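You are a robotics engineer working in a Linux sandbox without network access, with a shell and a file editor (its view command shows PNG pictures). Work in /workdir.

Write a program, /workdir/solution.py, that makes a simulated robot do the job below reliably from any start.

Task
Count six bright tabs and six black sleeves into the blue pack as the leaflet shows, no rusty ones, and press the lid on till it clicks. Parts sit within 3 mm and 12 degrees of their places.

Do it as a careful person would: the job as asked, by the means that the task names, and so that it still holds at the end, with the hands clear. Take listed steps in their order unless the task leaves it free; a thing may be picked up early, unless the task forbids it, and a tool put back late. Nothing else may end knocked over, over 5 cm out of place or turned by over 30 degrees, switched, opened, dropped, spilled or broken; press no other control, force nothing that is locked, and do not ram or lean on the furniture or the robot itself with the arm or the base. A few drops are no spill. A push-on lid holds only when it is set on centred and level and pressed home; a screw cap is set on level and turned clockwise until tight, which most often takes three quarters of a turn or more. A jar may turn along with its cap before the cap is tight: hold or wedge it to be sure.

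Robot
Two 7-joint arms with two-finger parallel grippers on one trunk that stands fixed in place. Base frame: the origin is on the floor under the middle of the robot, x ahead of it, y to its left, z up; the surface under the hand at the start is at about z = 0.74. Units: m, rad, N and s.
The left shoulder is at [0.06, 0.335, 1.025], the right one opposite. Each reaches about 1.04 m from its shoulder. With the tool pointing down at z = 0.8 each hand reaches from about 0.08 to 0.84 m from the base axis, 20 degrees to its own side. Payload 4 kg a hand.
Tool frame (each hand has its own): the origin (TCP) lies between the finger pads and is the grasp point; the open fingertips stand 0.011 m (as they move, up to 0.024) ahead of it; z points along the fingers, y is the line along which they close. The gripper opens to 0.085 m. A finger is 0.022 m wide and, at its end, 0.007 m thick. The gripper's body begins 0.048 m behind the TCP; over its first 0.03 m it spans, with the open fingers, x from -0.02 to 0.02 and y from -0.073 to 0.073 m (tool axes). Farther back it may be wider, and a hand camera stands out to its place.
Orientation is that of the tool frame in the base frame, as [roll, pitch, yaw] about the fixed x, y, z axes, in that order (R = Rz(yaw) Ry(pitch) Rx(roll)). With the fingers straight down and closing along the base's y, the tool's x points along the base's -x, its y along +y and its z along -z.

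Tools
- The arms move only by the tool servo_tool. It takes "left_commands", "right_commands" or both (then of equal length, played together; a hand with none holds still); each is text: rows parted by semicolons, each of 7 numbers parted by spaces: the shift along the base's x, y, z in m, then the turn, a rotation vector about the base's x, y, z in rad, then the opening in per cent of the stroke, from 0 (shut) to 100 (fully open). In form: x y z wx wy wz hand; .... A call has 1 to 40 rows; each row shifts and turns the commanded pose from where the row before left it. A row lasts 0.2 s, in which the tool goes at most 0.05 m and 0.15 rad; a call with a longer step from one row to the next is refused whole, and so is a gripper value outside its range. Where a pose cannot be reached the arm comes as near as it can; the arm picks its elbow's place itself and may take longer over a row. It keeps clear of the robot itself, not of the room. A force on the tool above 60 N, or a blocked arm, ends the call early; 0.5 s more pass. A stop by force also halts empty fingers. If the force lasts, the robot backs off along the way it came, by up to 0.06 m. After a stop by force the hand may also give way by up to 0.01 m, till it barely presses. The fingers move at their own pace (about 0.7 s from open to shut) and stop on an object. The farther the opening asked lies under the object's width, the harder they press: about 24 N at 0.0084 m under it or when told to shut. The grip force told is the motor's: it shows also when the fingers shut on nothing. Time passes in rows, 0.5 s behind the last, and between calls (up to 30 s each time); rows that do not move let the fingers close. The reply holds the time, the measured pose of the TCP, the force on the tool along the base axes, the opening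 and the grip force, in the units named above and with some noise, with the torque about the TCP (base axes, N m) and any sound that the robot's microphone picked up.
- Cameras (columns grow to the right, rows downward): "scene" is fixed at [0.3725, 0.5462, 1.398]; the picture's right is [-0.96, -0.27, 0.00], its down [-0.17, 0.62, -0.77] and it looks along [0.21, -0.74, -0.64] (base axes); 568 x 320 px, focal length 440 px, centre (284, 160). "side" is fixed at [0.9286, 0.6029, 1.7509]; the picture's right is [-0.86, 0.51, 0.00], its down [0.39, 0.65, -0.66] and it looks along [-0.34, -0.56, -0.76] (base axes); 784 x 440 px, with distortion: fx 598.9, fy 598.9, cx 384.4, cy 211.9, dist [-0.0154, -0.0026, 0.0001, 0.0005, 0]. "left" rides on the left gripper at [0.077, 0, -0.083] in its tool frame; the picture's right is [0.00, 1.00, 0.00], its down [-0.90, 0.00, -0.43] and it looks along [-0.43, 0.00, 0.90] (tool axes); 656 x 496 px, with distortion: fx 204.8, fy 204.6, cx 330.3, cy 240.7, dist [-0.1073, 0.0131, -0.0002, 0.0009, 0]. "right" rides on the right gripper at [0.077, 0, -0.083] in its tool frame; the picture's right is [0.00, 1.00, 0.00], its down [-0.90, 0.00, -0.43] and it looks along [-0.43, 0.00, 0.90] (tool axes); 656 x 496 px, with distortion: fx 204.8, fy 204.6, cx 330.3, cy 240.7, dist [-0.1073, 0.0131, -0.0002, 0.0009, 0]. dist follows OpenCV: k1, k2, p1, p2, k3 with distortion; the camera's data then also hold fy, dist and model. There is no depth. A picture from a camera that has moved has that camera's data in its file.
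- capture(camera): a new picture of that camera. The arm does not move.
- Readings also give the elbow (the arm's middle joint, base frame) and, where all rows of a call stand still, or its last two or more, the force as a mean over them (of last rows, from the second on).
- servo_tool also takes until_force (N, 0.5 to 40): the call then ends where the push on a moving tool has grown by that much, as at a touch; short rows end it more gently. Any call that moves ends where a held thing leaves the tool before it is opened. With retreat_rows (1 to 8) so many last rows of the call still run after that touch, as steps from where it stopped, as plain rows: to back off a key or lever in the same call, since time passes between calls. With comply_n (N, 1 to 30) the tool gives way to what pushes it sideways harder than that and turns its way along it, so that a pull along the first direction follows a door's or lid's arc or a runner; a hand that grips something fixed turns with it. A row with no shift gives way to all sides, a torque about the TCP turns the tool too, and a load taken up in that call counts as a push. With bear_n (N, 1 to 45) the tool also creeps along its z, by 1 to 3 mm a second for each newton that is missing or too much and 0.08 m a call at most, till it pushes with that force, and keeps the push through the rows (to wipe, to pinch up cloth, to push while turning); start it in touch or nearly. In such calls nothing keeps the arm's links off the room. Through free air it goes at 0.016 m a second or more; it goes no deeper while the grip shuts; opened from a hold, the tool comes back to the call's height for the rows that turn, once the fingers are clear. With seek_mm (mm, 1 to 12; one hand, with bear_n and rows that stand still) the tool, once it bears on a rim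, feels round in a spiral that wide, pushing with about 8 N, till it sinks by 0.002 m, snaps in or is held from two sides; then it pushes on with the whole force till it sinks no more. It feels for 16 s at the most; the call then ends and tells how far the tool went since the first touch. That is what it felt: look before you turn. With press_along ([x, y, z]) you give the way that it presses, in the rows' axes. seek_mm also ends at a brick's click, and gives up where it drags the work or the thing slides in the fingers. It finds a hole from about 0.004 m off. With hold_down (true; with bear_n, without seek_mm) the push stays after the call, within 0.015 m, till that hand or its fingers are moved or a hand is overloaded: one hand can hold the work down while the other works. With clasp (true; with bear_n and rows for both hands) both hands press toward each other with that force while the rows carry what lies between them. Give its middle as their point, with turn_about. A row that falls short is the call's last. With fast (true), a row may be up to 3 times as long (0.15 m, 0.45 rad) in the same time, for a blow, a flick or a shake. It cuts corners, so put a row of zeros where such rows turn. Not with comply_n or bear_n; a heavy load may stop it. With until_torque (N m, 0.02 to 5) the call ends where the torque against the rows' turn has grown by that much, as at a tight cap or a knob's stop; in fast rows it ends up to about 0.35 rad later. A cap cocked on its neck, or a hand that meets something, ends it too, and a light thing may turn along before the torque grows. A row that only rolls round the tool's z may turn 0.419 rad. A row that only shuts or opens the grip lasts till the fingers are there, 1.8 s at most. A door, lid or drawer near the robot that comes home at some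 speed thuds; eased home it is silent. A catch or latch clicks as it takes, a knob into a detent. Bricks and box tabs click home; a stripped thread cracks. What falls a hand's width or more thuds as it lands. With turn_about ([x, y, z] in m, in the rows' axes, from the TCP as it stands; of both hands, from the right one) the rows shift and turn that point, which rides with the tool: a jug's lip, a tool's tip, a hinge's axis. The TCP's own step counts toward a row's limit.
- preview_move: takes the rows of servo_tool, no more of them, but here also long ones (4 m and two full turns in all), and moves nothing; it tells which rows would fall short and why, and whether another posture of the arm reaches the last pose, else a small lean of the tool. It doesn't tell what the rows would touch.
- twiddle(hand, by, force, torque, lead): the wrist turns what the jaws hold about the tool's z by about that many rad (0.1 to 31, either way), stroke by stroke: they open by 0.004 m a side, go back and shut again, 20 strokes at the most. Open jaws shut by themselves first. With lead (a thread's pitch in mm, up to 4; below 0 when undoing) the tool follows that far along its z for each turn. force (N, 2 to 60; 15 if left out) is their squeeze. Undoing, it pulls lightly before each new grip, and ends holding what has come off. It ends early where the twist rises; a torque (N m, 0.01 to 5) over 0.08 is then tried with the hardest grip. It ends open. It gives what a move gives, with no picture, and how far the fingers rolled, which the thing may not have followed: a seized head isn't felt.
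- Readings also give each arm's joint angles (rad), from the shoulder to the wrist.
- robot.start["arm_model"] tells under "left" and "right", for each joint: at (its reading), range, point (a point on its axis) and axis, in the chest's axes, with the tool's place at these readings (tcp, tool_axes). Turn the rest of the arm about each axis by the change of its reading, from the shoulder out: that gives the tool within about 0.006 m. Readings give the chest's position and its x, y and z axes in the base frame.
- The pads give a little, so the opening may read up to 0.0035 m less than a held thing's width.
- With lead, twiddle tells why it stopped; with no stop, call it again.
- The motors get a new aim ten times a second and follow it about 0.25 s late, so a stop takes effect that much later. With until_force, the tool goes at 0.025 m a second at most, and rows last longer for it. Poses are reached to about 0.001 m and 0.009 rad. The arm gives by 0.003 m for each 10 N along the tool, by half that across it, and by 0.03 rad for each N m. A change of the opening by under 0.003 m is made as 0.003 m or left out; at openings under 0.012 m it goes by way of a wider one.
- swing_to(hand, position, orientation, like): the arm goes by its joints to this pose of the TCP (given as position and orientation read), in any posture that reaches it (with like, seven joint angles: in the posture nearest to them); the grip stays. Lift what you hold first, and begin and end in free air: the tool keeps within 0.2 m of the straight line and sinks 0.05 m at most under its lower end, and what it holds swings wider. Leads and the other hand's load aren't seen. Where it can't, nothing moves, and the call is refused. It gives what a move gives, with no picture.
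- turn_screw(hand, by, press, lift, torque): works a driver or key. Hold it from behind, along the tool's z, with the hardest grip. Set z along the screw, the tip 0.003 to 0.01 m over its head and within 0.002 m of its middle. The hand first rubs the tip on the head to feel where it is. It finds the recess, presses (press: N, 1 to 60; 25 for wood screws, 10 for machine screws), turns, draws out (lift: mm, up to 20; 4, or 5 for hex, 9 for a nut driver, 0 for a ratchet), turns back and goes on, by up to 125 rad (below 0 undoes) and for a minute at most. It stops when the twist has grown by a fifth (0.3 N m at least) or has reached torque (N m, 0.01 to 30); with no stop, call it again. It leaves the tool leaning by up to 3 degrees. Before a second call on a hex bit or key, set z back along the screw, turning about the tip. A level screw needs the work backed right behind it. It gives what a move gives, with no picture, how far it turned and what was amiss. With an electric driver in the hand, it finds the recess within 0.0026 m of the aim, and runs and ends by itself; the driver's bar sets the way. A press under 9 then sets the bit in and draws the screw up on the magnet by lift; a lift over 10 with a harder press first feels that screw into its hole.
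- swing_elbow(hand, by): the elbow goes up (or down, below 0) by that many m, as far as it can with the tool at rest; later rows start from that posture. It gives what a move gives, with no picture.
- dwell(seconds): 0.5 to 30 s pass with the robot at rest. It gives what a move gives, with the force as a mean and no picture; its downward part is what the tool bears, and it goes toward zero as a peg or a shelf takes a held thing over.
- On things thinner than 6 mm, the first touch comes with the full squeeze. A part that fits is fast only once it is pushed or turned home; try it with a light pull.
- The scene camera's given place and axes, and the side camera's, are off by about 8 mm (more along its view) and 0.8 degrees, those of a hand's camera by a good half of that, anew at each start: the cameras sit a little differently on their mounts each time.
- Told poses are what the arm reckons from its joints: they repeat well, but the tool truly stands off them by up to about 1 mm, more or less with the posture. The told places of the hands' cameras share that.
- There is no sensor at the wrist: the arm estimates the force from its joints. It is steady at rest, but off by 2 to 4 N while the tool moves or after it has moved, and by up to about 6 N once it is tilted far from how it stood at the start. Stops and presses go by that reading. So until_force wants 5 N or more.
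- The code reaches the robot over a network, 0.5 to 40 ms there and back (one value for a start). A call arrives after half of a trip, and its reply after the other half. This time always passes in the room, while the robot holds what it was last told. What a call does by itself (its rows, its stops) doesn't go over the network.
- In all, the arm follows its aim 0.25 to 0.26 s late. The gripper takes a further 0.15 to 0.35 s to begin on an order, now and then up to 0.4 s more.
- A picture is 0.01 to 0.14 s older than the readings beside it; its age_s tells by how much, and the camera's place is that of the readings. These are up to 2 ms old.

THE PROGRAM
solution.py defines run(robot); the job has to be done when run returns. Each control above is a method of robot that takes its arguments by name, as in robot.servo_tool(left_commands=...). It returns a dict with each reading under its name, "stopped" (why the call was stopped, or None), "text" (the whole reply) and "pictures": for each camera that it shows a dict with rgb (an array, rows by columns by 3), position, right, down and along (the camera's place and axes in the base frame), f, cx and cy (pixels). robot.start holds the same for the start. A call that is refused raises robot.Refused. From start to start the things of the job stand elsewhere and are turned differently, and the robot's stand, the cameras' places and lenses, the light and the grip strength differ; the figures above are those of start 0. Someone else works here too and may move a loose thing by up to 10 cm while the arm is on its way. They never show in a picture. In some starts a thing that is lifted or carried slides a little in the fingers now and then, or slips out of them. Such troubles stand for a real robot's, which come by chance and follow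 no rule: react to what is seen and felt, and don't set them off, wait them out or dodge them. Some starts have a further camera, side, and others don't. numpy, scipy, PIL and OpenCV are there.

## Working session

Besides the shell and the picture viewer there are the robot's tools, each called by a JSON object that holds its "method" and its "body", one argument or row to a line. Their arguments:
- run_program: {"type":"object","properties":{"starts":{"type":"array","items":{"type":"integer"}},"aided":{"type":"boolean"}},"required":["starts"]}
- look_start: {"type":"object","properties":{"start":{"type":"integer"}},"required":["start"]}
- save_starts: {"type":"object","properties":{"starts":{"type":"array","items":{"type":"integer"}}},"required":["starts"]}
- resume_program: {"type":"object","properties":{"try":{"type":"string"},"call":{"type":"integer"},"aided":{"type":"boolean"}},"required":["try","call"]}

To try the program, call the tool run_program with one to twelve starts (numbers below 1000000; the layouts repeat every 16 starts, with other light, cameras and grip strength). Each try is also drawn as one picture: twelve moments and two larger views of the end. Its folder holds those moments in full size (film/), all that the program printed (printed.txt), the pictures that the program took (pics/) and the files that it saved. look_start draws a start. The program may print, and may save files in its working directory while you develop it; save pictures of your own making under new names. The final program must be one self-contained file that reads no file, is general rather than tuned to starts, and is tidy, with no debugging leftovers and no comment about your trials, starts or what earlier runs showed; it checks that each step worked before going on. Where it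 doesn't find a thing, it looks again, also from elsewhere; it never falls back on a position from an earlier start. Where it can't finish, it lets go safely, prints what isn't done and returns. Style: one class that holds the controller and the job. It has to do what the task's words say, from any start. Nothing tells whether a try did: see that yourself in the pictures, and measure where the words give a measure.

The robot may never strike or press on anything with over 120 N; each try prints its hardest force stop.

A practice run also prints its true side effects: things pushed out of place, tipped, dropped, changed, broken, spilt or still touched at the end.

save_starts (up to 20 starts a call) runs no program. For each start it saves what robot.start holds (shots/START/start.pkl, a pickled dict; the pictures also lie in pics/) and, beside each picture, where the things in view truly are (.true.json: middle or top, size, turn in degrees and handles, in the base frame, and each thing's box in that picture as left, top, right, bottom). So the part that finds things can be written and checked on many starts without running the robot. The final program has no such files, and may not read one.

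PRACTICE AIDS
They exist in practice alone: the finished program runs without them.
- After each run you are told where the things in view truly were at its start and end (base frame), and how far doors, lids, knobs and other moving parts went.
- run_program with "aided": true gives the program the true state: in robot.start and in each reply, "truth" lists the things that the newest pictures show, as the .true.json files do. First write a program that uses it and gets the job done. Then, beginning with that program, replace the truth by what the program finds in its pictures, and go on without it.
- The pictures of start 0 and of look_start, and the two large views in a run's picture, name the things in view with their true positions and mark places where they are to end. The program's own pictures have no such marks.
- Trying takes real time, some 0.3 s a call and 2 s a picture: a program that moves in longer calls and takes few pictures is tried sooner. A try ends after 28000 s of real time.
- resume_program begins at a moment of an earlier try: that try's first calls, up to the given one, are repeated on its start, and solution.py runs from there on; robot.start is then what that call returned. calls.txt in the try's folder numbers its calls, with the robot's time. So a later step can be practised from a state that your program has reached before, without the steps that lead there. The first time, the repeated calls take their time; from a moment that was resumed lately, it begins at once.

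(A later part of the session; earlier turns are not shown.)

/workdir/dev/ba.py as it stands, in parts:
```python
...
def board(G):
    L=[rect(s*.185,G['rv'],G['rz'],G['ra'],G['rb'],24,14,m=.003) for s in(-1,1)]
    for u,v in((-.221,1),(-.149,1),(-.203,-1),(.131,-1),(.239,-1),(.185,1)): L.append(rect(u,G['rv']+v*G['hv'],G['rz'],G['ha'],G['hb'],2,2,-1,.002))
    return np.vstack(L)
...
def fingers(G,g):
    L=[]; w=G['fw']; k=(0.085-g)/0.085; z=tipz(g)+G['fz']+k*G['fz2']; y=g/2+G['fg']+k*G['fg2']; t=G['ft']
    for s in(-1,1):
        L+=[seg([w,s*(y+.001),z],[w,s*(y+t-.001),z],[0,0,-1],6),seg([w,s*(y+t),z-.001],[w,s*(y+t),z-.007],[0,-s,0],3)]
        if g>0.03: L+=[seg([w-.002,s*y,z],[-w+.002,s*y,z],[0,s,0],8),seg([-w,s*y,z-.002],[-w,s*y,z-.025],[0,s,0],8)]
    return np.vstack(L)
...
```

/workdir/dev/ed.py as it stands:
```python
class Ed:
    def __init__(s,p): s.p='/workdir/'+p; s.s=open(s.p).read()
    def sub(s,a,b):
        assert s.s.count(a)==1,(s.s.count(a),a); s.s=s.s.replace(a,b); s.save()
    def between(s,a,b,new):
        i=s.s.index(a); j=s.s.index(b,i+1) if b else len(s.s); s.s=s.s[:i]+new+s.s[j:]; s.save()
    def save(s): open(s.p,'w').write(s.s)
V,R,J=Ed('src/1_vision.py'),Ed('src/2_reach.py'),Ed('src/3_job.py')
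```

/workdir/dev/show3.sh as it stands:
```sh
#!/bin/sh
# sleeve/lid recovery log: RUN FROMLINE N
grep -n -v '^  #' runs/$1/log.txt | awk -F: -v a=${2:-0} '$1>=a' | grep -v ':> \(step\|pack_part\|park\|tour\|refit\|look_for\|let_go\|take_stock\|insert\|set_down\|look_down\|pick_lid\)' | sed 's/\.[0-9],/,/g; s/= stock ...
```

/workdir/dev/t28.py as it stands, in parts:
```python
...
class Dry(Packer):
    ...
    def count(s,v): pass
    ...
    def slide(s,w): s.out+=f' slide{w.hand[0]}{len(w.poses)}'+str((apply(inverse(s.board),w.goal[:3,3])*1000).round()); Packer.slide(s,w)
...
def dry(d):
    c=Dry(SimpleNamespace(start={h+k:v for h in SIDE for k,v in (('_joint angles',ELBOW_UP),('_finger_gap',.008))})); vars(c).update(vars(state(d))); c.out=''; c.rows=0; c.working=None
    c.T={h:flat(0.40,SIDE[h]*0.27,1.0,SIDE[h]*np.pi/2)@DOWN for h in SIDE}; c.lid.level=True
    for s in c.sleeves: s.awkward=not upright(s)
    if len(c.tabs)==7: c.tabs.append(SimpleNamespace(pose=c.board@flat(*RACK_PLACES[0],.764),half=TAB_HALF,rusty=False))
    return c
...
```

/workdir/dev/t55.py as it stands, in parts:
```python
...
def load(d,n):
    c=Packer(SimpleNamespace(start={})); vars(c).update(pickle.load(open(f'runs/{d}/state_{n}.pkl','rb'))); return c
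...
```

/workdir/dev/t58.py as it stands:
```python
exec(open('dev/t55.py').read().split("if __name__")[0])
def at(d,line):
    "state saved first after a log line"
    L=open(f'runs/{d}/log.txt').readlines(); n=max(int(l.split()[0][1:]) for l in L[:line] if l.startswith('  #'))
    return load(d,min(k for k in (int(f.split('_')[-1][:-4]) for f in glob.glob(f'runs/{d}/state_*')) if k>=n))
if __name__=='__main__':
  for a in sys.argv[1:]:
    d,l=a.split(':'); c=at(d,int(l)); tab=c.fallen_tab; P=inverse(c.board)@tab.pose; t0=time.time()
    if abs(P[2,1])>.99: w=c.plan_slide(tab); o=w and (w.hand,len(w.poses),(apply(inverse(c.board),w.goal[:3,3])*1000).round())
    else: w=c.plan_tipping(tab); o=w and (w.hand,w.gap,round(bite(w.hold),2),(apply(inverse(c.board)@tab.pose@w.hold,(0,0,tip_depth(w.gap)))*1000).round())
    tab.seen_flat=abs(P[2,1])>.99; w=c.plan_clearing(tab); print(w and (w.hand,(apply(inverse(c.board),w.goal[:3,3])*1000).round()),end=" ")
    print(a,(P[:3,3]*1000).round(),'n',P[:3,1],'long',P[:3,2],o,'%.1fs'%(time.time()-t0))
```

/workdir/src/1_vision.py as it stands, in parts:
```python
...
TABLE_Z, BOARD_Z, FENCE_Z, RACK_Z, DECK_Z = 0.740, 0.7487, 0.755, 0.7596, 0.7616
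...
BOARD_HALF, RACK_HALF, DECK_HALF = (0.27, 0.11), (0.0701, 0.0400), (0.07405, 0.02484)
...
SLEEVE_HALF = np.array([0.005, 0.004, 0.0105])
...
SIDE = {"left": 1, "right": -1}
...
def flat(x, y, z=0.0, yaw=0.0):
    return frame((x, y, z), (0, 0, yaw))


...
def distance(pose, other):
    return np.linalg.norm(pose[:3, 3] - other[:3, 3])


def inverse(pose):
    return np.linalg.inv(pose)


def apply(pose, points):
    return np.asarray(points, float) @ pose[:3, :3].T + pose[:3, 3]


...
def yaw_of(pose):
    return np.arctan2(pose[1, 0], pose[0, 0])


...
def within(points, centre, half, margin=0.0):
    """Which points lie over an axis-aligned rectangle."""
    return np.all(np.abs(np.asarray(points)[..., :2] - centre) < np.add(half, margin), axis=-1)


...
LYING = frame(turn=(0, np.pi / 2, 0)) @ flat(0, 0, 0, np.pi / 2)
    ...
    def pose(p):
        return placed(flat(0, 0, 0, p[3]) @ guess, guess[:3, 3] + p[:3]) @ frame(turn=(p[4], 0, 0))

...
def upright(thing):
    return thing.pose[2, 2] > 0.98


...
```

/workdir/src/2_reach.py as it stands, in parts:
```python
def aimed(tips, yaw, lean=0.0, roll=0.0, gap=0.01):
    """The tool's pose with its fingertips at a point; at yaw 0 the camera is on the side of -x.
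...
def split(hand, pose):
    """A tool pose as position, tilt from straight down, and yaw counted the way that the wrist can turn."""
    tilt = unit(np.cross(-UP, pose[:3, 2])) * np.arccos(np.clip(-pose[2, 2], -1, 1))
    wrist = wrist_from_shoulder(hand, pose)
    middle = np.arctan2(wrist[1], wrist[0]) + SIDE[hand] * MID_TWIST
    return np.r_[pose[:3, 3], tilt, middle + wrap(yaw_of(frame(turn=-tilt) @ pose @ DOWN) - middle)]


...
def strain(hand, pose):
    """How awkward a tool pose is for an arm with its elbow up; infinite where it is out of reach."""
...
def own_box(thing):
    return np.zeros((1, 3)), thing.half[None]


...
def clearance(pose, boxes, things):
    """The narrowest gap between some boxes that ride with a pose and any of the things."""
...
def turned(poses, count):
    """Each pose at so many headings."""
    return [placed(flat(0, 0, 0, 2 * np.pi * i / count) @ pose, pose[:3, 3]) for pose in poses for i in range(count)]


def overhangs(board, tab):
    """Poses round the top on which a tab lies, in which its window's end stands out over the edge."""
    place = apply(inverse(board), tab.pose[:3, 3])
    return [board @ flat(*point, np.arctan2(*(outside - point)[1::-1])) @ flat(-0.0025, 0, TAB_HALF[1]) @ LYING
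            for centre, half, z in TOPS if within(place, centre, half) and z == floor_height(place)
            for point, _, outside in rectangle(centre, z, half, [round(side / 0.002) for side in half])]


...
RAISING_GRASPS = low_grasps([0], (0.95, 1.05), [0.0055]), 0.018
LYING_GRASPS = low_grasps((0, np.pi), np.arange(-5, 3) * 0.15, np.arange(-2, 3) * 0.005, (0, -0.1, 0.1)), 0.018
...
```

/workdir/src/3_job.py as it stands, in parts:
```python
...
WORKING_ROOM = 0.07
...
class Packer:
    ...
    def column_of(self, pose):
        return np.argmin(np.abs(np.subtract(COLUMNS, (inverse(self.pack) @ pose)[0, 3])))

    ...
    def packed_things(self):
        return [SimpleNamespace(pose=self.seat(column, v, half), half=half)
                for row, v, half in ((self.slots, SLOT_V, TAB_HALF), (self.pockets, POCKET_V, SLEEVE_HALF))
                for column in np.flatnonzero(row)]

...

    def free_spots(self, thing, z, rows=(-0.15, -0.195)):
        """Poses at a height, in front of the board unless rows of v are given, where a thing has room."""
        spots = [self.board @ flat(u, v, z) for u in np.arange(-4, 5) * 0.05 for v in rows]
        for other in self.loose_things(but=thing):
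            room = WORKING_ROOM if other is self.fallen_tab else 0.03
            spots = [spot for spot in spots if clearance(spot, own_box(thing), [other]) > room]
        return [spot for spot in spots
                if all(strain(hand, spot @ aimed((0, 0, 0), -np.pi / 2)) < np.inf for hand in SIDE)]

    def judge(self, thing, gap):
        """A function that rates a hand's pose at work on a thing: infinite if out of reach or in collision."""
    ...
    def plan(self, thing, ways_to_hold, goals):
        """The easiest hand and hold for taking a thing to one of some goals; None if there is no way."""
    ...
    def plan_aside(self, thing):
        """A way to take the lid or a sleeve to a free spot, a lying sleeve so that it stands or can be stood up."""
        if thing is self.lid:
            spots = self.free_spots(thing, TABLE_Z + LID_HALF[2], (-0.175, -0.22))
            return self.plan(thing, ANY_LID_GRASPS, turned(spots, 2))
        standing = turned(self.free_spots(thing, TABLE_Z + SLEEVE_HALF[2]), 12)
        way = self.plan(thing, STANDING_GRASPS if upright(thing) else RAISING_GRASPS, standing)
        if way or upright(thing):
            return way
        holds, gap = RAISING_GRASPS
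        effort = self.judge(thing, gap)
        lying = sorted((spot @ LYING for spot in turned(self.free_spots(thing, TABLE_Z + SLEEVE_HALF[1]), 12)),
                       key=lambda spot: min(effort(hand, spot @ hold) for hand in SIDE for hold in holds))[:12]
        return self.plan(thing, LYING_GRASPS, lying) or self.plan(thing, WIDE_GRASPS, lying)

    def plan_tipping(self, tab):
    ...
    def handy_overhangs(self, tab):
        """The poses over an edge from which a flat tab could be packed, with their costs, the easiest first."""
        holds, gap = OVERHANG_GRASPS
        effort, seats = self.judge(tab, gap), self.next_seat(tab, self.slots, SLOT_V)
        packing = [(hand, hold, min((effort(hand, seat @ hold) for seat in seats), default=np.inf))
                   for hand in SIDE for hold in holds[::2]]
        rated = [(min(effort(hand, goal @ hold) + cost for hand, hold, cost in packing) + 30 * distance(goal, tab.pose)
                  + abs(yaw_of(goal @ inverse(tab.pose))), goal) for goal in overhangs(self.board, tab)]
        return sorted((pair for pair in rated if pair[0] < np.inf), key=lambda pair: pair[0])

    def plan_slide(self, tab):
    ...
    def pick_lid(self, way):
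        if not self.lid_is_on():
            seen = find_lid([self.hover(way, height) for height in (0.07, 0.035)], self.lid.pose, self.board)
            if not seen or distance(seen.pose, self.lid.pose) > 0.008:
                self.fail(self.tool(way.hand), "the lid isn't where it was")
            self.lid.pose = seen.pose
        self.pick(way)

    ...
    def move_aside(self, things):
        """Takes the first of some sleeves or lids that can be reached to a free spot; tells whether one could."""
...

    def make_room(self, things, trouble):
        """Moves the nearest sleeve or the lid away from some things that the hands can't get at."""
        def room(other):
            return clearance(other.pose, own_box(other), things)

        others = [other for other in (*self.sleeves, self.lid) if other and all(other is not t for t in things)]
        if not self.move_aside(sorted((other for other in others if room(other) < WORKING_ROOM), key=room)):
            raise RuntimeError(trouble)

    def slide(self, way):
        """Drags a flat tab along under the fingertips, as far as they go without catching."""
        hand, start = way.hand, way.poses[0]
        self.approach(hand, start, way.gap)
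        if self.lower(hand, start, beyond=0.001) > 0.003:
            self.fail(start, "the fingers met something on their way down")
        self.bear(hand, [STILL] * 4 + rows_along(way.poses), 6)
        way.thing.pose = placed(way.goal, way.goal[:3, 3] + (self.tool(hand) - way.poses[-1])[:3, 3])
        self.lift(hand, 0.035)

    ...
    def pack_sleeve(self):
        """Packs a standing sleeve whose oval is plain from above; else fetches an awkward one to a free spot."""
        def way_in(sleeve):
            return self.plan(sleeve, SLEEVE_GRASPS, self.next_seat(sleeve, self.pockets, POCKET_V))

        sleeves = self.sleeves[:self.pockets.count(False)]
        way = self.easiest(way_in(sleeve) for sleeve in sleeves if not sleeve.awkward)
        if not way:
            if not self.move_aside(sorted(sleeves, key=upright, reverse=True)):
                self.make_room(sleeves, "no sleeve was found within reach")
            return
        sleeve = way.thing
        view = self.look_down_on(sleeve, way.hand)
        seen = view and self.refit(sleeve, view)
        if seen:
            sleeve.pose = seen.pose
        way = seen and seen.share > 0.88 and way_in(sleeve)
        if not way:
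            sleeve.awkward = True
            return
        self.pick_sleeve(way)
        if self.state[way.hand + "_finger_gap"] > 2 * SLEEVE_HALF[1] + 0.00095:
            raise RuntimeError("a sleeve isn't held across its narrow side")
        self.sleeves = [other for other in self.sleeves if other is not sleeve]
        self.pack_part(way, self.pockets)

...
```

```bash
cd /workdir && awk '/^def tilted/,/^def guess_lid/' src/1_vision.py; cat dev/t55.py | head -20; cat dev/rv.py; sh dev/show3.sh 027_start13 200 60 150 | tail -40; sh dev/show3.sh 027_start14 200 40 150 | tail -28
```

```text
def tilted(p):
    """A small shift and turn about a point at the height of the racks."""
    return frame(p[:3] + UP * RACK_Z, p[3:6]) @ frame(-UP * RACK_Z)


LYING = frame(turn=(0, np.pi / 2, 0)) @ flat(0, 0, 0, np.pi / 2)


def oval_tube(radius, squash):
    """The vertices of a sleeve along z; squash is the oval's ellipticity as a vector of twice its angle."""
    angles = np.linspace(0, 2 * np.pi, 24, endpoint=False)
    ring = np.stack([np.cos(angles), np.sin(angles)], axis=1)
    ring = ring @ [[radius + squash[0], squash[1]], [squash[1], radius - squash[0]]]
    return np.concatenate([np.c_[ring, np.full(len(ring), s * SLEEVE_HALF[2])] for s in (-1, 1)])


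def fit_standing(views, board, middle):
    """Fits a sleeve that stands near a point, maybe in a hole; its x lies along the oval."""
    floor = -np.inf, -np.inf, floor_height(apply(inverse(board), middle) + 0.007 * CORNERS).min() - 0.001
    p, share = fit(views, lambda p: np.maximum(oval_tube(p[3], p[4:]) + p[:3], floor), np.r_[middle, 0.0045, 0, 0],
                   [0.005, 0.005, 0.0005, 0.0002, 0.0005, 0.0005], (10, 7, 5, 3, 2, 1.5), outline=40, channel="light")
    return SimpleNamespace(pose=flat(p[0], p[1], middle[2], np.arctan2(p[5], p[4]) / 2), half=SLEEVE_HALF, share=share)


def fit_lying(views, guess, play=1e-5):
    """Fits a sleeve that lies near a pose, at any heading; with play, it may also rest higher up and slope."""
    def pose(p):
        return placed(flat(0, 0, 0, p[3]) @ guess, guess[:3, 3] + p[:3]) @ frame(turn=(p[4], 0, 0))

    fits = [fit(views, lambda p: apply(pose(p), oval_tube(0.0044, (p[5], 0))), (0, 0, 0, turn, 0, 0),
                [0.005, 0.005, play, 0.5, 70 * play, 0.0005], (7, 5, 3, 2, 2), outline=40, channel="light")
            for turn in np.arange(-2, 3) * np.pi / 5]
    p, share = max(fits, key=lambda found: found[1])
    return SimpleNamespace(pose=facing(pose(p), guess[:3, 2]), half=SLEEVE_HALF, share=share)


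def upright(thing):
    return thing.pose[2, 2] > 0.98


def fit_sleeve(views, board, place):
    """The sleeve, standing or lying, that best explains the views near a place in the board's frame.

    A lying sleeve is taken to have toppled away from the board.
    """
    middle = apply(board, place)
    views = [view for view in views if in_sight(view, project(view, middle[None]))[0]]
    views = sorted(views, key=lambda view: np.linalg.norm(view.pose[:3, 3] - middle))[:4]
    floors = list(np.unique(floor_height(place + 0.007 * CORNERS)))
    holes = [RACK_SEAT_Z] if floors[0] >= RACK_Z else []
    fits = [fit_standing(views, board, np.r_[middle[:2], z + SLEEVE_HALF[2]]) for z in floors + holes]
    outward = place[:2] - np.clip(place[:2], np.subtract(0.03, BOARD_HALF), np.subtract(BOARD_HALF, 0.03))
    lying = [board @ flat(*place[:2], z + SLEEVE_HALF[1], np.arctan2(outward[1], outward[0])) @ LYING for z in floors]
    if max(found.share for found in fits) < 0.85:
        fits += [fit_lying(views, guess) for guess in lying]
    if max(found.share for found in fits) < 0.7:
        fits += [fit_lying(views, guess, play=0.004) for guess in lying]
    return max(fits, key=lambda found: found.share)


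def find_sleeves(views, board):
    """The sleeves that the views show, the clearest first."""
    plan = grid((-0.5, WALL_U - 0.01), (-0.36, 0.3), 0.0015)
    plan[..., 2] = floor_height(plan)
    points = apply(board, plan)[:, :, None] + np.outer((0.004, 0.015), UP)
    seen, dark = np.zeros(points.shape[:3]), np.zeros(points.shape[:3])
    for view in views:
        around = cv2.morphologyEx(cv2.blur(view.light, (3, 3)), cv2.MORPH_CLOSE, np.ones((41, 41), np.uint8))
        pixels = project(view, points)
        visible = in_sight(view, pixels)
        seen += visible
        dark += visible * sample(np.float32(view.light < 0.3 * around), pixels)
    darkness = np.max(dark / np.maximum(seen, 2), axis=-1)
    mask = (darkness > 0.5) & ((plan[..., 1] < LEAFLET_V + 0.01) | (np.abs(plan[..., 0]) > 0.24))
    depth = cv2.distanceTransform(mask.astype(np.uint8), cv2.DIST_L2, 3)
    depth = cv2.GaussianBlur(depth * np.float32(darkness) ** 3, (0, 0), 1.5)
    sleeves = []
    for _ in range(20):
        peak = np.unravel_index(np.argmax(depth), depth.shape)
        if depth[peak] < 0.35:
            break
        sleeve = fit_sleeve(views, board, plan[peak])
        depth[within(plan, plan[peak][:2], (0.007, 0.007))] = 0
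        if sleeve.share > 0.6 and all(distance(sleeve.pose, other.pose) > 0.011 for other in sleeves):
            sleeves.append(sleeve)
            depth[np.all(np.abs(apply(inverse(sleeve.pose), points[:, :, 0])) < SLEEVE_HALF + 0.004, axis=-1)] = 0
    return sorted(sleeves, key=lambda found: -found.share)


def without_outlines(view, board):
    """The view less the outlines of the board, the racks and the pack, which could pass for the lid's."""
    rims = [((0, 0), BOARD_Z, BOARD_HALF), ((0, 0), TABLE_Z, BOARD_HALF), ((0, 0), TABLE_Z, (WALL_U + 0.005, 0.42))]
    for centre, half, top in [((0, PACK_V), np.add(DECK_HALF, margin), 0.755) for margin in (0, 0.004, 0.012)] + [
            (rack, RACK_HALF, RACK_Z) for rack in RACKS]:
        rims += [(centre, BOARD_Z, half), (centre, top, half)]
    free = view.free.copy()
    for centre, z, half in rims:
        for pixel in project(view, apply(board, rectangle(centre, z, half, (300, 300))[:, 0])):
            cv2.circle(free, (round(pixel[0]), round(pixel[1])), 4, 0, -1)
    return SimpleNamespace(**{**vars(view), "free": free})


def match_lid(views, pose):
    """Shifts a pose till both the lid's sides and its ends are best seen; gives a score and the new pose."""
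    shifts = grid((-0.036, 0.037), (-0.036, 0.037), 0.0015).reshape(-1, 3)
    total, count = np.zeros((len(shifts), 2)), np.full((len(shifts), 2), 3.0 * len(views))
    for view in views:
        edges = silhouette(view, apply(pose, LID_OUTLINE), 70) @ apply(pose, LID_OUTLINE)
        if len(edges):
            normal, pixels = edge_pixels(view, edges)[2], project(view, edges[:, 0] + shifts[:, None])
            contrast = sample(view.redness, pixels - 3 * normal) - sample(view.redness, pixels + 4 * normal)
            on_side = np.abs(unit(edges[:, 1] - edges[:, 0]) @ pose[:3, 0]) > 0.7
            visible, groups = in_sight(view, pixels), np.float32([on_side, ~on_side]).T
            total += (np.clip(contrast / 0.025, -1, 1) * visible) @ groups
            count += visible @ groups
    scores = np.min(total / count, axis=1)
    return scores.max(), frame(shifts[np.argmax(scores)]) @ pose


def fit_lid(views, pose, board):
    """Fits the outline of the resting lid, inside which the picture is greener, starting from a pose."""
    local = inverse(board) @ pose
    under_rim = floor_height(apply(local, rectangle((0, 0), 0, LID_HALF[:2], (12, 4))[:, 0]))
    level = under_rim.max() == floor_height(local[:3, 3]) <= BOARD_Z
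    start = flat(*pose[:2, 3], (under_rim.max() if level else under_rim.mean()) + LID_HALF[2], yaw_of(pose))
    spread = [0.003, 0.003, *((0.0003, 0.001, 0.001) if level else (0.003, 0.08, 0.03)), 0.04]
    p, share = fit(views, lambda p: apply(start @ frame(p[:3], p[3:]), LID_OUTLINE), np.zeros(6), spread,
                   (4, 3, 2, 2), outline=140, channel="redness", sharp=0.016)
    return SimpleNamespace(pose=start @ frame(p[:3], p[3:]), half=LID_HALF, share=share, level=level)


def guess_lid(views, board):
exec(open('dev/rv.py').read())
def load(d,n):
    c=Packer(SimpleNamespace(start={})); vars(c).update(pickle.load(open(f'runs/{d}/state_{n}.pkl','rb'))); return c
if __name__=='__main__':
    c=load(sys.argv[1],sys.argv[2]); tab=c.fallen_tab
    print((inverse(c.board)@tab.pose).round(3))
    print(len(c.free_spots(tab, BOARD_Z + top_of(tab) - tab.pose[2, 3] + 0.007, [-0.085])),[(apply(inverse(c.board),s.pose[:3,3])*1000).round() for s in c.sleeves])
    print(c.plan_tipping(tab))
# offline access to recorded runs: views(d) -> list of views with .n .hand .tool .truth .rgb
import sys,glob,pickle,time
for _f in sorted(glob.glob('src/[1-9]*.py')): exec(open(_f).read())
exec(open('dev/rec.py').read())
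np.set_printoptions(precision=2,suppress=True,linewidth=220)
def state(d,last=False):
    fs=sorted(glob.glob(d+'/state_*.pkl'),key=lambda f:int(f.split('_')[-1][:-4]))
    return SimpleNamespace(**pickle.load(open(fs[-1 if last else 0],'rb'))) if fs else None
def views(d,keep=None):
    st=state(d); out={}; s=None
    for n,(name,kw,o) in enumerate(records(d)):
        if 'time_s' in o: s=o
        if name=='capture' and kw['camera'] in SIDE and (keep is None or n in keep):
            o=decode(o); h=kw['camera']; v=make_view(o['pictures'][h])
            v.tool=frame(s[h+'_position'],Rotation.from_euler('xyz',s[h+'_orientation']).as_rotvec())
            v.mount=inverse(v.tool)@v.told; v.gap=s[h+'_finger_gap']; v.hand=h; v.truth=o.get('truth'); v.n=n; v.rgb=o['pictures'][h]['rgb']
            if st and h in st.correction:
                v.pose=v.told@st.correction[h]; hide_fingers(v,v.mount@st.correction[h],v.gap)
            out[n]=v
    return out
def calls_in(d,tag,first=True):
    "capture call numbers that follow '> tag' lines"
    out=[];on=None
    for l in open(d+'/log.txt'):
        if l.startswith('> '+tag): on=l.strip()
        elif on and ' capture ' in l:
            out.append((int(l.split()[0][1:]),on)); on=None
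    return out
def montage(ims,cols,out='dev/a.png'):
    ims=list(ims)
    while len(ims)%cols: ims.append(ims[0]*0)
    cv2.imwrite(out,np.vstack([np.hstack(ims[i:i+cols]) for i in range(0,len(ims),cols)])[:,:,::-1])
def crop(v,p,r=30,sc=4,txt='',pts=None):
    c=project(v,np.array(p,float)); im=cv2.getRectSubPix(v.rgb,(2*r+1,2*r+1),tuple(map(float,c)))
    im=cv2.resize(im,None,fx=sc,fy=sc,interpolation=cv2.INTER_CUBIC)
    if pts is not None:
        for q in (project(v,pts)-c+r+.5)*sc: cv2.circle(im,(int(q[0]),int(q[1])),1,(255,0,0),-1)
    cv2.putText(im,str(txt),(3,12),0,0.4,(255,255,0),1); return im
def surveys(d):
    "lists of capture numbers, one per take_stock, with the state saved after it"
    out=[];cur=[];on=False;last=0
    for l in open(d+'/log.txt'):
        if l.startswith('  #'): last=int(l.split()[0][1:])
        if l.startswith('= stock'): out.append((cur,SimpleNamespace(**pickle.load(open(f'{d}/state_{last}.pkl','rb'))))); cur=[]; on=False
        elif l.startswith('> tour'): on=True
        elif on and ' capture ' in l: cur.append(last)
    return out
def truths(V,key):
    T=[]
    for v in V:
        for t in v.truth or []:
            if key in t['name'] and all(np.linalg.norm(np.subtract(t['centre'],o['centre']))>.004 for o in T): T.append(t)
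    return T

201:= packed (-59,-14,765,y-1,t0) rf (-41,-144,750,y173 s1.00) (-41,-144,750,y-7,t0) rf (-41,-144,750,y173 s1.00) (-41,-144,750,y-7,t0)
212:> pick left cost1.9 lean0/0 (-41,-144,750,y173 s0.96) [-0.1] [-0.1]
234:= packed (-12,-41,762,y0,t0) rf (-98,-64,759,y45 s1.00) (-98,-64,759,y44,t0) rf (-98,-64,759,y50 s1.00) (-98,-64,759,y44,t0)
245:> pick left cost2.0 lean0/0 (-98,-64,759,y45 s0.98) [-0.4] [-1.0]
265:= packed (-36,-41,762,y-1,t0) rf (-78,97,759,y31 s1.00) (-77,97,759,y212,t0) rf (-78,97,759,y33 s1.00) (-77,97,759,y212,t0)
276:> pick left cost3.3 lean6/6 (-78,97,759,y31 s0.93) [-0.3]
285:= dropped 6 9
286:!! step dropped on purpose
331:S 011000 (247,86,759,y91 s1.00) (198,-74,759,y-4 s0.94) (160,-122,750,y26 s0.71) (-55,-34,766,y-78 L0.99 s0.70) lid (107,95,764,y-22 s0.84) rf (19
342:> pick right cost2.0 lean0/0 (198,-73,759,y-1 s0.94) [-0.4] [-0.5]
364:= packed (10,-40,762,y179,t0) rf (159,-123,750,y18 s1.00) (159,-122,750,y19,t0) rf (159,-123,750,y19 s1.00) (159,-122,750,y19,t0)
375:> pick right cost2.0 lean0/0 (159,-123,750,y18 s0.71) [0.1]
384:= dropped 1 4
385:!! step dropped on purpose
430:S 011100 (247,87,759,y90 s1.00) (127,-100,759,y1 s0.77) (-54,-38,766,y-83 L1.00 s0.67) lid (107,95,764,y-22 s0.84) rf (126,-100,759,y-2 s1.00) (12
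441:> pick right cost1.9 lean0/0 (126,-100,759,y-2 s0.77) [-0.1]
451:!! step a part slipped from the fingers
496:S 011100 (247,87,759,y90 s1.00) (-55,-34,766,y-76 L0.99 s0.76) (47,-49,772,y21 s0.69) lid (107,95,764,y-22 s0.81) rf (46,-48,772,y-1 s0.92) (47,-4
507:> pick right cost2.2 lean0/0 (46,-48,772,y-1 s0.69) [-0.2] [0.8]
532:= packed (33,-41,762,y-1,t0) rf (248,86,759,y69 s0.95) (249,86,759,y71,t0) rf (247,86,759,y77 s0.99) (249,86,759,y71,t0)
543:> pick right cost3.4 lean6/6 (247,86,759,y69 s1.00) [-0.0] [-0.5]
565:= packed (59,-41,762,y180,t0) rf (-55,-34,766,y-81 L0.99 s0.99) (-53,-34,766,y188,t90)
571:> pick right cost7.6 lean52/30 (-55,-34,766,y-81 L0.99 s0.76) [8.6]
579:!! step the fingers met something on their way down
622:S 011111 (-54,-33,765,y-79 L1.00 s0.71) lid (107,95,764,y-22 s0.84) rf (-55,-35,765,y-81 L1.00 s0.91) (-53,-33,766,y188,t90)
628:> pick right cost4.9 lean11/11 (-55,-35,765,y-81 L1.00 s0.71) [0.2]
634:!! step the fingers found nothing
679:S 011111 (-54,-25,765,y-77 L1.00 s0.78) lid (107,95,764,y-22 s0.89)
681:> make_room no sleeve was found within reach
682:!! step no sleeve was found within reach
725:S 011111 (-55,-25,765,y-77 L1.00 s0.85) lid (107,95,764,y-22 s0.85)
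727:> make_room no sleeve was found within reach
728:!! step no sleeve was found within reach
772:S 011111 (-54,-25,765,y-76 L1.00 s0.75) lid (107,95,764,y-22 s0.81)
774:> make_room no sleeve was found within reach
775:!! step no sleeve was found within reach
818:S 011111 (-54,-25,765,y-76 L1.00 s0.74) lid (107,95,764,y-22 s0.84)
820:> make_room no sleeve was found within reach
821:!! step no sleeve was found within reach
389:!! step dropped on purpose
436:S 000100 (-106,66,759,y122 s0.96) (-257,-97,759,y55 s0.95) (-5,96,759,y116 s0.88) (49,-34,765,y45 L1.00 s0.87) (-130,-66,757,y79 L-0.02 s0.74) lid
447:> pick left cost2.0 lean0/0 (-256,-98,759,y47 s0.95) [-0.4] [-0.6]
469:= packed (-12,-42,762,y181,t0) rf (-106,66,759,y132 s1.00) (-106,65,759,y132,t0) rf (-106,66,759,y126 s1.00) (-106,65,759,y132,t0)
480:> pick left cost2.7 lean0/0 (-106,66,759,y132 s0.96) [-0.4] [-0.4]
502:= packed (-36,-42,762,y180,t0) rf (-5,97,759,y80 s0.99) (-6,97,759,y262,t0) rf (-6,97,759,y86 s1.00) (-6,97,759,y262,t0)
515:> pick right cost2.8 lean0/0 (-6,97,759,y80 s0.88) [-0.2] [-0.3]
534:= packed (-60,-43,762,y2,t0) rf (47,-34,765,y44 L1.00 s0.83) (48,-35,766,y-45,t90)
540:> pick right cost5.8 lean6/6 (47,-34,765,y44 L1.00 s0.87) [0.5] [0.3] rf (-99,-194,744,y120 L1.00 s1.00) (-99,-194,744,y30,t90)
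558:> pick right cost0.4 lean0/0 (-99,-194,744,y120 L1.00 s0.87) [-0.0] [-0.0] rf (-100,-195,744,y120 L1.00 s1.00) (-99,-196,744,y30,t90)
576:> pick right cost0.4 lean0/0 (-100,-195,744,y120 L1.00 s0.87) [0.6] [0.5] rf (-100,-195,744,y119 L1.00 s1.00) (-99,-195,744,y30,t90)
594:> pick right cost0.4 lean0/0 (-100,-195,744,y119 L1.00 s0.87) [-0.0] [0.3] rf (-99,-195,744,y119 L1.00 s1.00) (-99,-196,744,y30,t90)
614:> pick right cost0.4 lean0/0 (-99,-195,744,y119 L1.00 s0.87) [-0.4] [-0.1] rf (-100,-194,744,y119 L1.00 s1.00) (-99,-195,744,y30,t90)
632:> pick right cost0.4 lean0/0 (-100,-194,744,y119 L1.00 s0.87) [0.2] [0.2] rf (-99,-195,744,y120 L1.00 s1.00) (-99,-195,744,y30,t90)
650:> pick right cost0.4 lean0/0 (-99,-195,744,y120 L1.00 s0.87) [-0.0] [0.1] rf (-100,-195,744,y120 L1.00 s1.00) (-99,-195,744,y30,t90)
668:> pick right cost0.4 lean0/0 (-100,-195,744,y120 L1.00 s0.87) [0.3] [-0.0] rf (-100,-194,744,y120 L1.00 s1.00) (-100,-194,744,y30,t90)
686:> pick right cost0.4 lean0/0 (-100,-194,744,y120 L1.00 s0.87) [0.3] [0.4] rf (-100,-195,744,y120 L1.00 s1.00) (-99,-195,744,y30,t90)
704:> pick right cost0.4 lean0/0 (-100,-195,744,y120 L1.00 s0.87) [-0.1] [0.2] rf (-100,-195,744,y120 L1.00 s1.00) (-99,-195,744,y30,t90)
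722:> pick right cost0.4 lean0/0 (-100,-195,744,y120 L1.00 s0.87) [-0.4] [-0.2] rf (-99,-196,744,y119 L1.00 s1.00) (-99,-196,744,y30,t90)
740:> pick right cost0.4 lean0/0 (-99,-196,744,y119 L1.00 s0.87) [0.1] [0.1] rf (-100,-194,744,y120 L1.00 s1.00) (-99,-194,744,y30,t90)
759:> pick right cost0.4 lean0/0 (-100,-194,744,y120 L1.00 s0.87) [0.7] [0.7] rf (-100,-195,744,y120 L1.00 s1.00) (-99,-195,744,y30,t90)
777:> pick right cost0.4 lean0/0 (-100,-195,744,y120 L1.00 s0.87) [-0.4] [-0.5] rf (-99,-195,744,y120 L1.00 s1.00) (-99,-196,744,y30,t90)
795:> pick right cost0.4 lean0/0 (-99,-195,744,y120 L1.00 s0.87) [-0.3] [-0.2] rf (-100,-195,744,y120 L1.00 s1.00) (-100,-195,744,y30,t90)
814:> pick right cost0.4 lean0/0 (-100,-195,744,y120 L1.00 s0.87) [-0.5] [0.6] rf (-99,-194,744,y120 L1.00 s1.00) (-99,-195,744,y30,t90)
832:> pick right cost0.4 lean0/0 (-99,-194,744,y120 L1.00 s0.87) [-0.5] [-0.4] rf (-100,-195,744,y119 L1.00 s1.00) (-100,-195,744,y30,t90)
851:> pick right cost0.4 lean0/0 (-100,-195,744,y119 L1.00 s0.87) [0.2] [0.2] rf (-100,-195,744,y119 L1.00 s1.00) (-100,-195,744,y30,t90)
869:> pick right cost0.4 lean0/0 (-100,-195,744,y119 L1.00 s0.87) [-0.0] [0.1] rf (-100,-195,744,y119 L1.00 s1.00) (-99,-195,744,y30,t90)
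888:> pick right cost0.4 lean0/0 (-100,-195,744,y119 L1.00 s0.87) [-0.3] [-0.4] rf (-99,-195,744,y119 L1.00 s1.00) (-99,-195,744,y30,t90)
```

```bash
cd /workdir && cat > dev/t65.py <<'E'
exec(open('dev/t58.py').read().split("if __name__=='__main__'")[0])
c=at('027_start14',580); s=[x for x in c.sleeves if not upright(x)]
print([(apply(inverse(c.board),x.pose[:3,3])*1000).round() for x in c.sleeves+[c.lid]], c.board[:3,3], np.degrees(yaw_of(c.board)))
def fmap(c,th):
  e=c.judge(th,.018)
  for v in (-.15,-.195,-.24):
    row=''
    for u in np.arange(-6,7)*.05:
        spot=c.board@flat(u,v,.744)
        st=''.join(h[0] if strain(h,spot@aimed((0,0,0),-np.pi/2))<np.inf else '.' for h in SIDE)
        n=[sum(min(e(h,p@LYING@hold) for hold in RAISING_GRASPS[0])<np.inf for p in turned([spot],12)) for h in SIDE]
        row+=' %s%d/%d'%(st,*n)
    print(v,row)
fmap(c,s[0])
for d in sorted(glob.glob('runs/025_start*'))+['runs/027_start0','runs/027_start13']:
    c=load(d[5:],max(int(f.split('_')[-1][:-4]) for f in glob.glob(d+'/state_*'))); print(int(d.split('start')[1])%16,c.board[:2,3],np.degrees(yaw_of(c.board)).round()); c.failed=[]; fmap(c,None)
E
python3 dev/t65.py
```

```text
[array([-100., -195.,  744.]), array([-130.,  -67.,  758.]), array([ -78., -102.,  764.])] [ 0.61 -0.06  0.  ] -92.76385249262594
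-0.15  l.3/3 l.4/0 l.2/0 lr0/1 lr0/1 lr0/0 lr1/0 .r1/0 .r0/0 .r2/0 .r2/0 .r2/0 .r3/0
-0.195  l.3/3 l.2/2 l.2/1 l.1/1 lr0/0 lr0/1 lr0/2 .r1/2 .r2/2 .r3/1 .r3/0 .r3/0 .r2/1
-0.24  l.2/3 l.2/4 l.2/2 l.1/1 lr0/1 lr1/1 lr1/2 .r1/3 .r4/2 .r4/1 .r4/0 .r2/0 .r2/1
1 [ 0.64 -0.03] -86.0
-0.15  l.5/3 l.2/2 l.1/3 l.1/3 lr2/3 lr2/2 lr3/3 lr3/2 .r3/0 .r2/1 .r2/1 .r2/0 .r3/0
-0.195  l.2/3 l.3/3 l.2/3 l.2/3 lr2/2 lr2/2 lr2/2 lr3/2 .r2/1 .r2/2 .r3/0 .r3/0 .r3/0
-0.24  l.2/3 l.2/4 l.3/4 l.3/4 lr4/3 lr3/3 lr2/1 .r3/2 .r4/2 .r4/1 .r3/0 .r3/0 .r2/1
2 [ 0.6  -0.05] -91.0
-0.15  l.3/3 l.4/2 l.1/2 l.1/3 lr1/3 lr1/1 lr2/0 lr3/0 .r2/0 .r2/0 .r2/1 .r2/0 .r3/0
-0.195  l.3/3 l.2/4 l.3/4 l.2/3 lr2/1 lr2/2 lr2/1 .r2/2 .r2/2 .r3/2 .r3/0 .r3/0 .r2/0
-0.24  l.2/3 l.2/4 l.3/4 l.3/3 lr3/3 lr4/4 lr2/3 lr3/3 .r4/2 .r4/1 .r4/0 .r2/0 .r2/1
3 [0.63 0.01] -88.0
-0.15  l.3/3 l.4/2 l.2/2 l.1/3 lr1/3 lr2/3 lr2/2 lr3/3 lr3/0 .r3/0 .r2/1 .r2/1 .r3/0
-0.195  l.3/3 l.2/3 l.2/3 l.2/3 l.2/2 lr1/2 lr2/1 lr2/1 .r2/1 .r3/1 .r3/1 .r3/0 .r3/0
-0.24  l.2/2 l.2/3 l.2/4 l.3/4 l.3/3 lr4/3 lr2/2 lr3/2 .r3/2 .r4/2 .r4/0 .r3/0 .r2/0
4 [ 0.69 -0.12] -97.0
-0.15  l.5/4 lr7/3 lr4/3 lr4/4 lr4/4 lr4/4 lr4/3 lr3/3 .r3/0 .r3/1 .r2/1 .r2/0 .r1/0
-0.195  l.3/4 l.4/4 lr3/4 lr4/4 lr5/3 lr4/4 lr4/3 .r4/2 .r3/1 .r2/2 .r3/0 .r2/0 .r1/0
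-0.24  l.3/3 l.4/3 lr4/5 lr4/5 lr4/3 lr4/3 lr4/1 .r4/2 .r3/1 .r3/2 .r3/0 .r3/0 .r0/0
5 [ 0.71 -0.  ] -87.0
-0.15  l.3/2 l.4/3 l.2/3 lr3/3 lr3/4 lr4/4 lr4/4 lr4/4 lr3/2 lr3/2 .r3/1 .r2/1 .r2/1
-0.195  l.3/3 l.4/4 l.4/4 l.4/3 lr5/3 lr4/5 lr5/4 lr4/4 lr3/0 .r3/1 .r4/1 .r3/1 .r2/0
-0.24  l.3/3 l.5/3 l.3/3 l.3/4 lr3/5 lr3/4 lr3/3 lr5/5 .r5/1 .r3/1 .r3/1 .r3/0 .r3/0
6 [ 0.64 -0.12] -93.0
-0.15  l.4/4 l.3/3 lr2/3 lr3/3 lr4/2 lr3/3 lr3/1 .r3/1 .r3/0 .r2/1 .r2/0 .r1/0 .r0/0
-0.195  l.5/3 l.3/4 lr3/5 lr3/3 lr4/1 lr4/1 .r4/1 .r3/1 .r2/1 .r2/1 .r3/0 .r3/0 .r0/1
-0.24  l.2/4 l.2/4 l.2/3 lr2/3 lr2/3 lr3/4 .r3/2 .r4/3 .r4/1 .r3/1 .r3/0 .r2/1 .r0/0
7 [ 0.67 -0.08] -87.0
-0.15  l.5/4 l.3/3 lr3/3 lr3/3 lr4/4 lr3/3 lr3/3 .r3/2 .r3/1 .r3/1 .r2/0 .r1/0 .r1/0
-0.195  l.3/3 l.3/4 l.2/4 lr2/4 lr3/2 lr4/4 lr4/3 .r4/3 .r2/2 .r2/1 .r3/0 .r3/0 .r1/0
-0.24  l.2/3 l.3/4 l.2/4 lr2/3 lr3/2 lr3/2 .r3/1 .r4/2 .r4/2 .r3/1 .r3/0 .r3/0 .r1/1
8 [ 0.7  -0.05] -94.0
-0.15  l.5/2 l.4/3 lr3/3 lr3/3 lr4/4 lr4/4 lr4/4 lr4/3 lr3/1 .r3/0 .r3/1 .r2/1 .r2/0
-0.195  l.3/3 l.3/4 l.4/4 lr3/3 lr4/3 lr4/4 lr4/4 lr4/4 .r3/1 .r3/1 .r3/1 .r3/1 .r2/0
-0.24  l.2/3 l.5/3 l.5/3 l.4/5 lr4/5 lr4/3 lr3/1 lr5/2 .r4/1 .r3/1 .r3/1 .r3/0 .r3/0
9 [ 0.69 -0.13] -94.0
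-0.15  lr0/0 lr0/0 lr0/0 lr0/1 lr1/4 lr2/3 lr3/3 .r3/2 .r3/1 .r3/1 .r2/1 .r1/0 .r1/0
-0.195  l.0/0 lr0/0 lr0/0 lr0/1 lr2/5 lr1/5 .r4/3 .r4/4 .r4/1 .r3/2 .r2/0 .r1/0 .r0/0
-0.24  l.3/1 l.1/1 lr0/2 lr1/4 lr1/3 lr3/2 .r4/2 .r3/2 .r3/2 .r3/1 .r3/0 .r3/0 .r0/1
10 [ 0.7  -0.11] -94.0
-0.15  l.4/4 lr4/3 lr3/3 lr4/4 lr4/4 lr4/4 lr4/3 lr3/3 .r3/0 .r3/1 .r2/1 .r2/0 .r1/0
-0.195  l.4/4 l.4/4 lr3/4 lr4/3 lr4/3 lr4/4 lr4/4 .r4/3 .r3/1 .r2/2 .r3/0 .r2/0 .r1/0
-0.24  l.5/3 l.4/3 l.4/5 lr5/5 lr4/3 lr4/2 lr4/1 .r4/2 .r3/1 .r3/2 .r3/0 .r3/0 .r0/0
11 [0.71 0.02] -85.0
-0.15  l.3/2 l.4/3 l.2/3 lr3/3 lr3/4 lr4/4 lr4/4 lr4/4 lr3/2 lr3/4 .r3/1 .r2/1 .r2/1
-0.195  l.3/2 l.5/3 l.4/4 l.4/3 lr5/3 lr4/4 lr5/5 lr4/4 lr3/0 .r3/1 .r4/1 .r3/1 .r3/0
-0.24  l.3/3 l.4/3 l.2/3 l.2/4 lr3/4 lr2/5 lr2/3 lr5/5 lr5/1 .r3/2 .r3/1 .r3/0 .r3/0
12 [0.72 0.01] -89.0
-0.15  l.4/2 l.3/3 l.3/3 lr4/3 lr3/4 lr4/4 lr4/4 lr4/4 lr4/2 lr3/2 .r3/1 .r3/1 .r2/1
-0.195  l.2/2 l.3/3 l.4/4 l.3/3 lr4/3 lr4/4 lr5/5 lr4/4 lr3/1 .r3/0 .r4/1 .r4/1 .r3/0
-0.24  l.3/3 l.5/3 l.4/3 l.3/4 l.3/4 lr4/5 lr3/3 lr5/5 lr5/1 .r4/1 .r3/1 .r3/1 .r3/0
0 [ 0.64 -0.08] -93.0
-0.15  l.3/3 l.4/3 l.2/3 lr3/3 lr3/3 lr3/2 lr3/2 .r3/1 .r3/0 .r2/1 .r2/1 .r2/0 .r1/0
-0.195  l.4/3 l.5/3 l.3/4 lr3/4 lr3/1 lr2/2 lr4/1 .r3/1 .r2/1 .r2/2 .r3/0 .r3/0 .r3/0
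-0.24  l.2/4 l.2/4 l.3/4 lr2/3 lr2/3 lr3/3 lr2/3 .r4/3 .r4/2 .r3/1 .r3/0 .r2/0 .r2/1
13 [ 0.67 -0.  ] -83.0
-0.15  l.5/3 l.3/3 l.1/3 l.2/3 lr2/3 lr3/4 lr3/3 lr3/3 lr3/0 .r3/1 .r3/1 .r2/1 .r2/0
-0.195  l.2/3 l.2/3 l.2/3 l.2/4 lr2/4 lr3/3 lr4/5 lr5/4 .r5/0 .r3/1 .r3/1 .r3/0 .r3/0
-0.24  l.2/3 l.3/3 l.3/4 l.3/4 lr4/4 lr3/3 lr3/3 lr3/3 .r4/1 .r4/2 .r3/0 .r3/0 .r3/0
```

```bash
cd /workdir && python3 - <<'E'
exec(open('/workdir/dev/ed.py').read())
J.sub('rows=(-0.15, -0.195)):','rows=(-0.15, -0.195, -0.24)):')
J.between('        holds, gap = RAISING_GRASPS\n','        return self.plan(thing, LYING_GRASPS','''        holds, gap = RAISING_GRASPS
        effort = self.judge(thing, gap)
        rated = [(min(effort(hand, spot @ LYING @ hold) for hand in SIDE for hold in holds), spot @ LYING)
                 for spot in turned(self.free_spots(thing, TABLE_Z + SLEEVE_HALF[1]), 12)]
        lying = [spot for _, spot in ranked(rated)[:12]]
''')
J.sub('''        rated = [(min(effort(hand, goal @ hold) + cost for hand, hold, cost in packing) + 30 * distance(goal, tab.pose)
                  + abs(yaw_of(goal @ inverse(tab.pose))), goal) for goal in overhangs(self.board, tab)]
        return sorted((pair for pair in rated if pair[0] < np.inf), key=lambda pair: pair[0])
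''','''        return ranked((min(effort(hand, goal @ hold) + cost for hand, hold, cost in packing)
                       + 30 * distance(goal, tab.pose) + abs(yaw_of(goal @ inverse(tab.pose))), goal)
                      for goal in overhangs(self.board, tab))
''')
R.sub('''def overhangs(board, tab):''','''def ranked(rated):
    """Those pairs of a cost and a pose that are possible, the cheapest first."""
    return sorted((pair for pair in rated if pair[0] < np.inf), key=lambda pair: pair[0])


def overhangs(board, tab):''')
J.between('    def make_room(self','    def slide(self','''    def make_room(self, things, trouble):
        """Moves the nearest sleeve or the lid, else a packed sleeve, away from things that the hands can't get at."""
        def near(others):
            rooms = [(clearance(other.pose, own_box(other), things), other) for other in others
                     if other and all(other is not thing for thing in things)]
            return [other for room, other in ranked(rooms) if room < WORKING_ROOM]

        if self.move_aside(near([*self.sleeves, self.lid])):
            return
        for sleeve in near(thing for thing in self.packed_things() if thing.half is SLEEVE_HALF)[:1]:
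            self.pockets[self.column_of(sleeve.pose)] = False
            self.sleeves.append(sleeve)
            if self.move_aside([sleeve]):
                return
        raise RuntimeError(trouble)

''')
R.sub("Those pairs of a cost and a pose that are possible","Those pairs of a cost and a choice that are possible")
J.sub('''        """Packs a standing sleeve whose oval is plain from above; else fetches an awkward one to a free spot."""
''','''        """Packs a standing sleeve whose oval is plain from above; else fetches an awkward one to a free spot.

        Sleeves that have fallen onto the pack come first, while there is still room for the fingers.
        """
''')
J.sub('''        sleeves = self.sleeves[:self.pockets.count(False)]
''','''        sleeves = self.sleeves[:self.pockets.count(False)]
        sleeves = [sleeve for sleeve in sleeves
                   if within(apply(inverse(self.pack), sleeve.pose[:3, 3]), (0, 0), DECK_HALF, 0.01)] or sleeves
''')
J.sub('''if not seen or distance(seen.pose, self.lid.pose) > 0.008:''','''if not seen or distance(seen.pose, self.lid.pose) > (0.008 if self.lid.level else 0.02):''')
E
sed -i "s/('_joint angles',ELBOW_UP),/('_joint angles',ELBOW_UP),('_elbow',(0,0.3,1)),/" dev/t28.py; python3 dev/t28.py; sh dev/show3.sh 027_start1 300 80 150 | tail -22
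```

```text
t0  Tr:0.5 Tr:0.8 Tr:1.2 Tr:1.2 Tl:1.4 Tl:1.3 Sl:2.1 Sl:2.2 Sl6/6:3.2 Sr:1.7 Sr:2.0 Sr17/17:3.9>st Sr:1.8 LIDr:0.7 2 s 1305
11  Tl:1.3 Tl:1.4 Tl:1.5 Tr6/6:2.6 Tr:1.8 Tr:2.1 Sr:2.4 Sr:2.5 Sl:2.4 Sl:2.4 Sr26/26:4.6>st Sr:2.2 Lyl:1.2>st Lyl54/36:6.1>st Sl:2.2 LIDr11/11:3.7 2 s 1539
12  Tl:1.5 Tl:1.6 Tl:2.8 Tr6/6:2.6 Tr:1.8 Tr:2.0 Sr:2.6 Sr:2.5 Sl:2.7 Sl:2.4 Lyl26/26:7.3>st Lyl54/36:6.1>st Sl:2.3 Lyr:1.9>st Lyr54/36:6.1>st Sr:2.3 LIDl5/5:2.6>st LIDl:0.9 2 s 1643
15  Tr:0.5 Tr:0.7 Tr:0.7 Tr:0.9 Tl:1.2 Tl:1.0 Sl:2.2 Sl:2.1 Sr:2.1 Sr:2.1 Sl9/9:2.9>st Sr:2.0 Lyr:1.5>st Lyl60/30:6.5>st Sr:1.9 LIDr:0.5 2 s 1531
t2  Tr:0.5 Tr:0.7 Tr:0.7 Tr:1.1 Tl:1.0 Tl:0.8 Sl:1.9 Sl:1.9 Sl:2.0 Sl:2.1 Sr:1.8 Sr11/11:3.6 LIDr:0.9 1 s 1234
t3  Tl:0.6 Tl:0.8 Tl:1.3 Tr:1.1 Tr:0.8 Tr:0.9 Sr:2.1 Sr:2.1 Sl:2.0 Sl:2.1 Sl:3.2 Sl:2.4 LIDr6/6:2.0 1 s 1267
t4  Tr:0.7 Tr:0.9 Tr:1.0 Tr:1.8 Tl17/17:4.0 Tl11/11:3.7 Sr:1.9 Sr:1.9 Sr:2.3 Sr6/6:3.4 Sl6/6:4.0 Lyl26/26:6.2>st Lyl54/36:6.2>st Sr:2.1 LIDr:1.3 1 s 1411
t5  Tl:1.5 Tl:1.6 Tl:1.7 Tr:2.0 Tr:1.6 Tr:1.9 Sr:2.5 Sr:2.4 Sr6/6:3.5 Sl:2.4 Sl:2.3 Sl17/17:3.7>st Sl:2.2 LIDl21/21:4.6>st LIDr:1.1 1 s 1405
t7  Tr:0.7 Tr:0.9 Tr:1.0 Tr:1.4 Tl:1.7 Tl:1.6 Sl:2.5 Sl:2.4 Sr:2.0 Sr:2.5 Sr9/9:2.4>st Sr:1.9 Lyr60/30:8.2>st Sr:1.8 LIDr11/11:2.4 1 s 1390
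t8  Tr:1.0 Tr:1.2 Tr:1.9 Tl6/6:2.6 Tl6/6:2.4 Tl:2.1 Sl:2.7 Sl:3.4 Sr:2.0 Sr:2.0 Sr:2.0 Sr26/26:5.0>st Sr:2.3 LIDr8/8:3.0>st LIDr:0.6 1 s 1400
t1  Tr:0.7 Tr:0.8 Tr:0.9 Tl:1.2 Tl:0.9 Tl:0.9 Sl:2.0 Sl:2.0 Sl:2.2 Sr:1.9 Sr:2.4 Sr11/11:5.7 LIDl6/6:2.1 1 s 1232
t6  Tr:0.5 Tr:0.7 Tr:0.8 Tr:1.0 Tl:1.7 Tl:1.6 Sl:3.4 Sl:3.8 Sl:2.2 Sr:1.9 Sr:1.9 Sr9/9:2.5>st Sr:1.7 LIDr5/5:2.5>st LIDr:0.2 2 s 1356
t9  Tr:0.7 Tr:0.9 Tr:1.0 Tr:1.5 Tr11/11:3.6 Tl11/11:4.4 Sr:1.9 Sr:1.9 Sr:2.0 Sr:2.4 Sl6/6:4.3 Lyl60/30:8.1>st Sr:2.0 LIDr5/5:2.5>st LIDr:0.3 1 s 1430
10  Tr:0.8 Tr:1.0 Tr:1.1 Tr:1.9 Tl11/11:3.4 Tl11/11:3.6 Sr:2.0~ Sr:2.1 Sr:2.1 Sr:2.2 Sl6/6:4.0 Sl17/17:3.5>st Sr:2.3 LIDr5/5:2.5>st LIDr:0.4 2 s 1425
524:= packed (59,-44,762,y179,t0) rf (-32,-96,752,y-99 L1.00 s0.82) (-31,-97,753,y170,t90)
532:> pick left cost8.3 lean60/30 (-32,-96,752,y-99 L1.00 s0.99) [-0.4] [-0.4] rf (-100,-194,750,y-1 s1.00) (-100,-193,750,y180,t180) rf (-100,-193,75
555:> pick left cost1.8 lean0/0 (-100,-193,750,y-1 s0.99) [-0.4] [-0.0]
576:= packed (-57,-43,762,y180,t180)
585:> pick left cost1.9 lean6/6 (-27,78,764,y2 s0.92) [0.3]
590:= lid (-27,78,764,y2 s0.92) (-28,78,765,y2,t0)
593:= dropped 2 5
594:!! step dropped on purpose
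640:S 111111 lid (-8,7,767,y3 s0.72)
647:!! step the lid isn't where it was
691:S 111111 lid (-6,7,767,y3 s0.77)
700:!! step the lid isn't where it was
743:S 111111 lid (-6,7,767,y3 s0.76)
750:!! step the lid isn't where it was
793:S 111111 lid (-6,7,767,y3 s0.78)
800:!! step the lid isn't where it was
843:S 111111 lid (-6,7,767,y3 s0.75)
852:> pick left cost3.8 lean18/14 (-4,7,760,y3 s0.75) [-0.2]
861:= lid (-4,7,760,y3 s0.75) (-5,9,774,y2,t12) [-6.1]
877:> pick left cost0.5 lean0/0 (49,-174,756,y-0 s0.75) [0.2]
885:= lid (49,-174,756,y-0 s0.75) (49,-173,756,y-1,t0) [4.7]
895:> press_lid left [2.4] [2.2]
```

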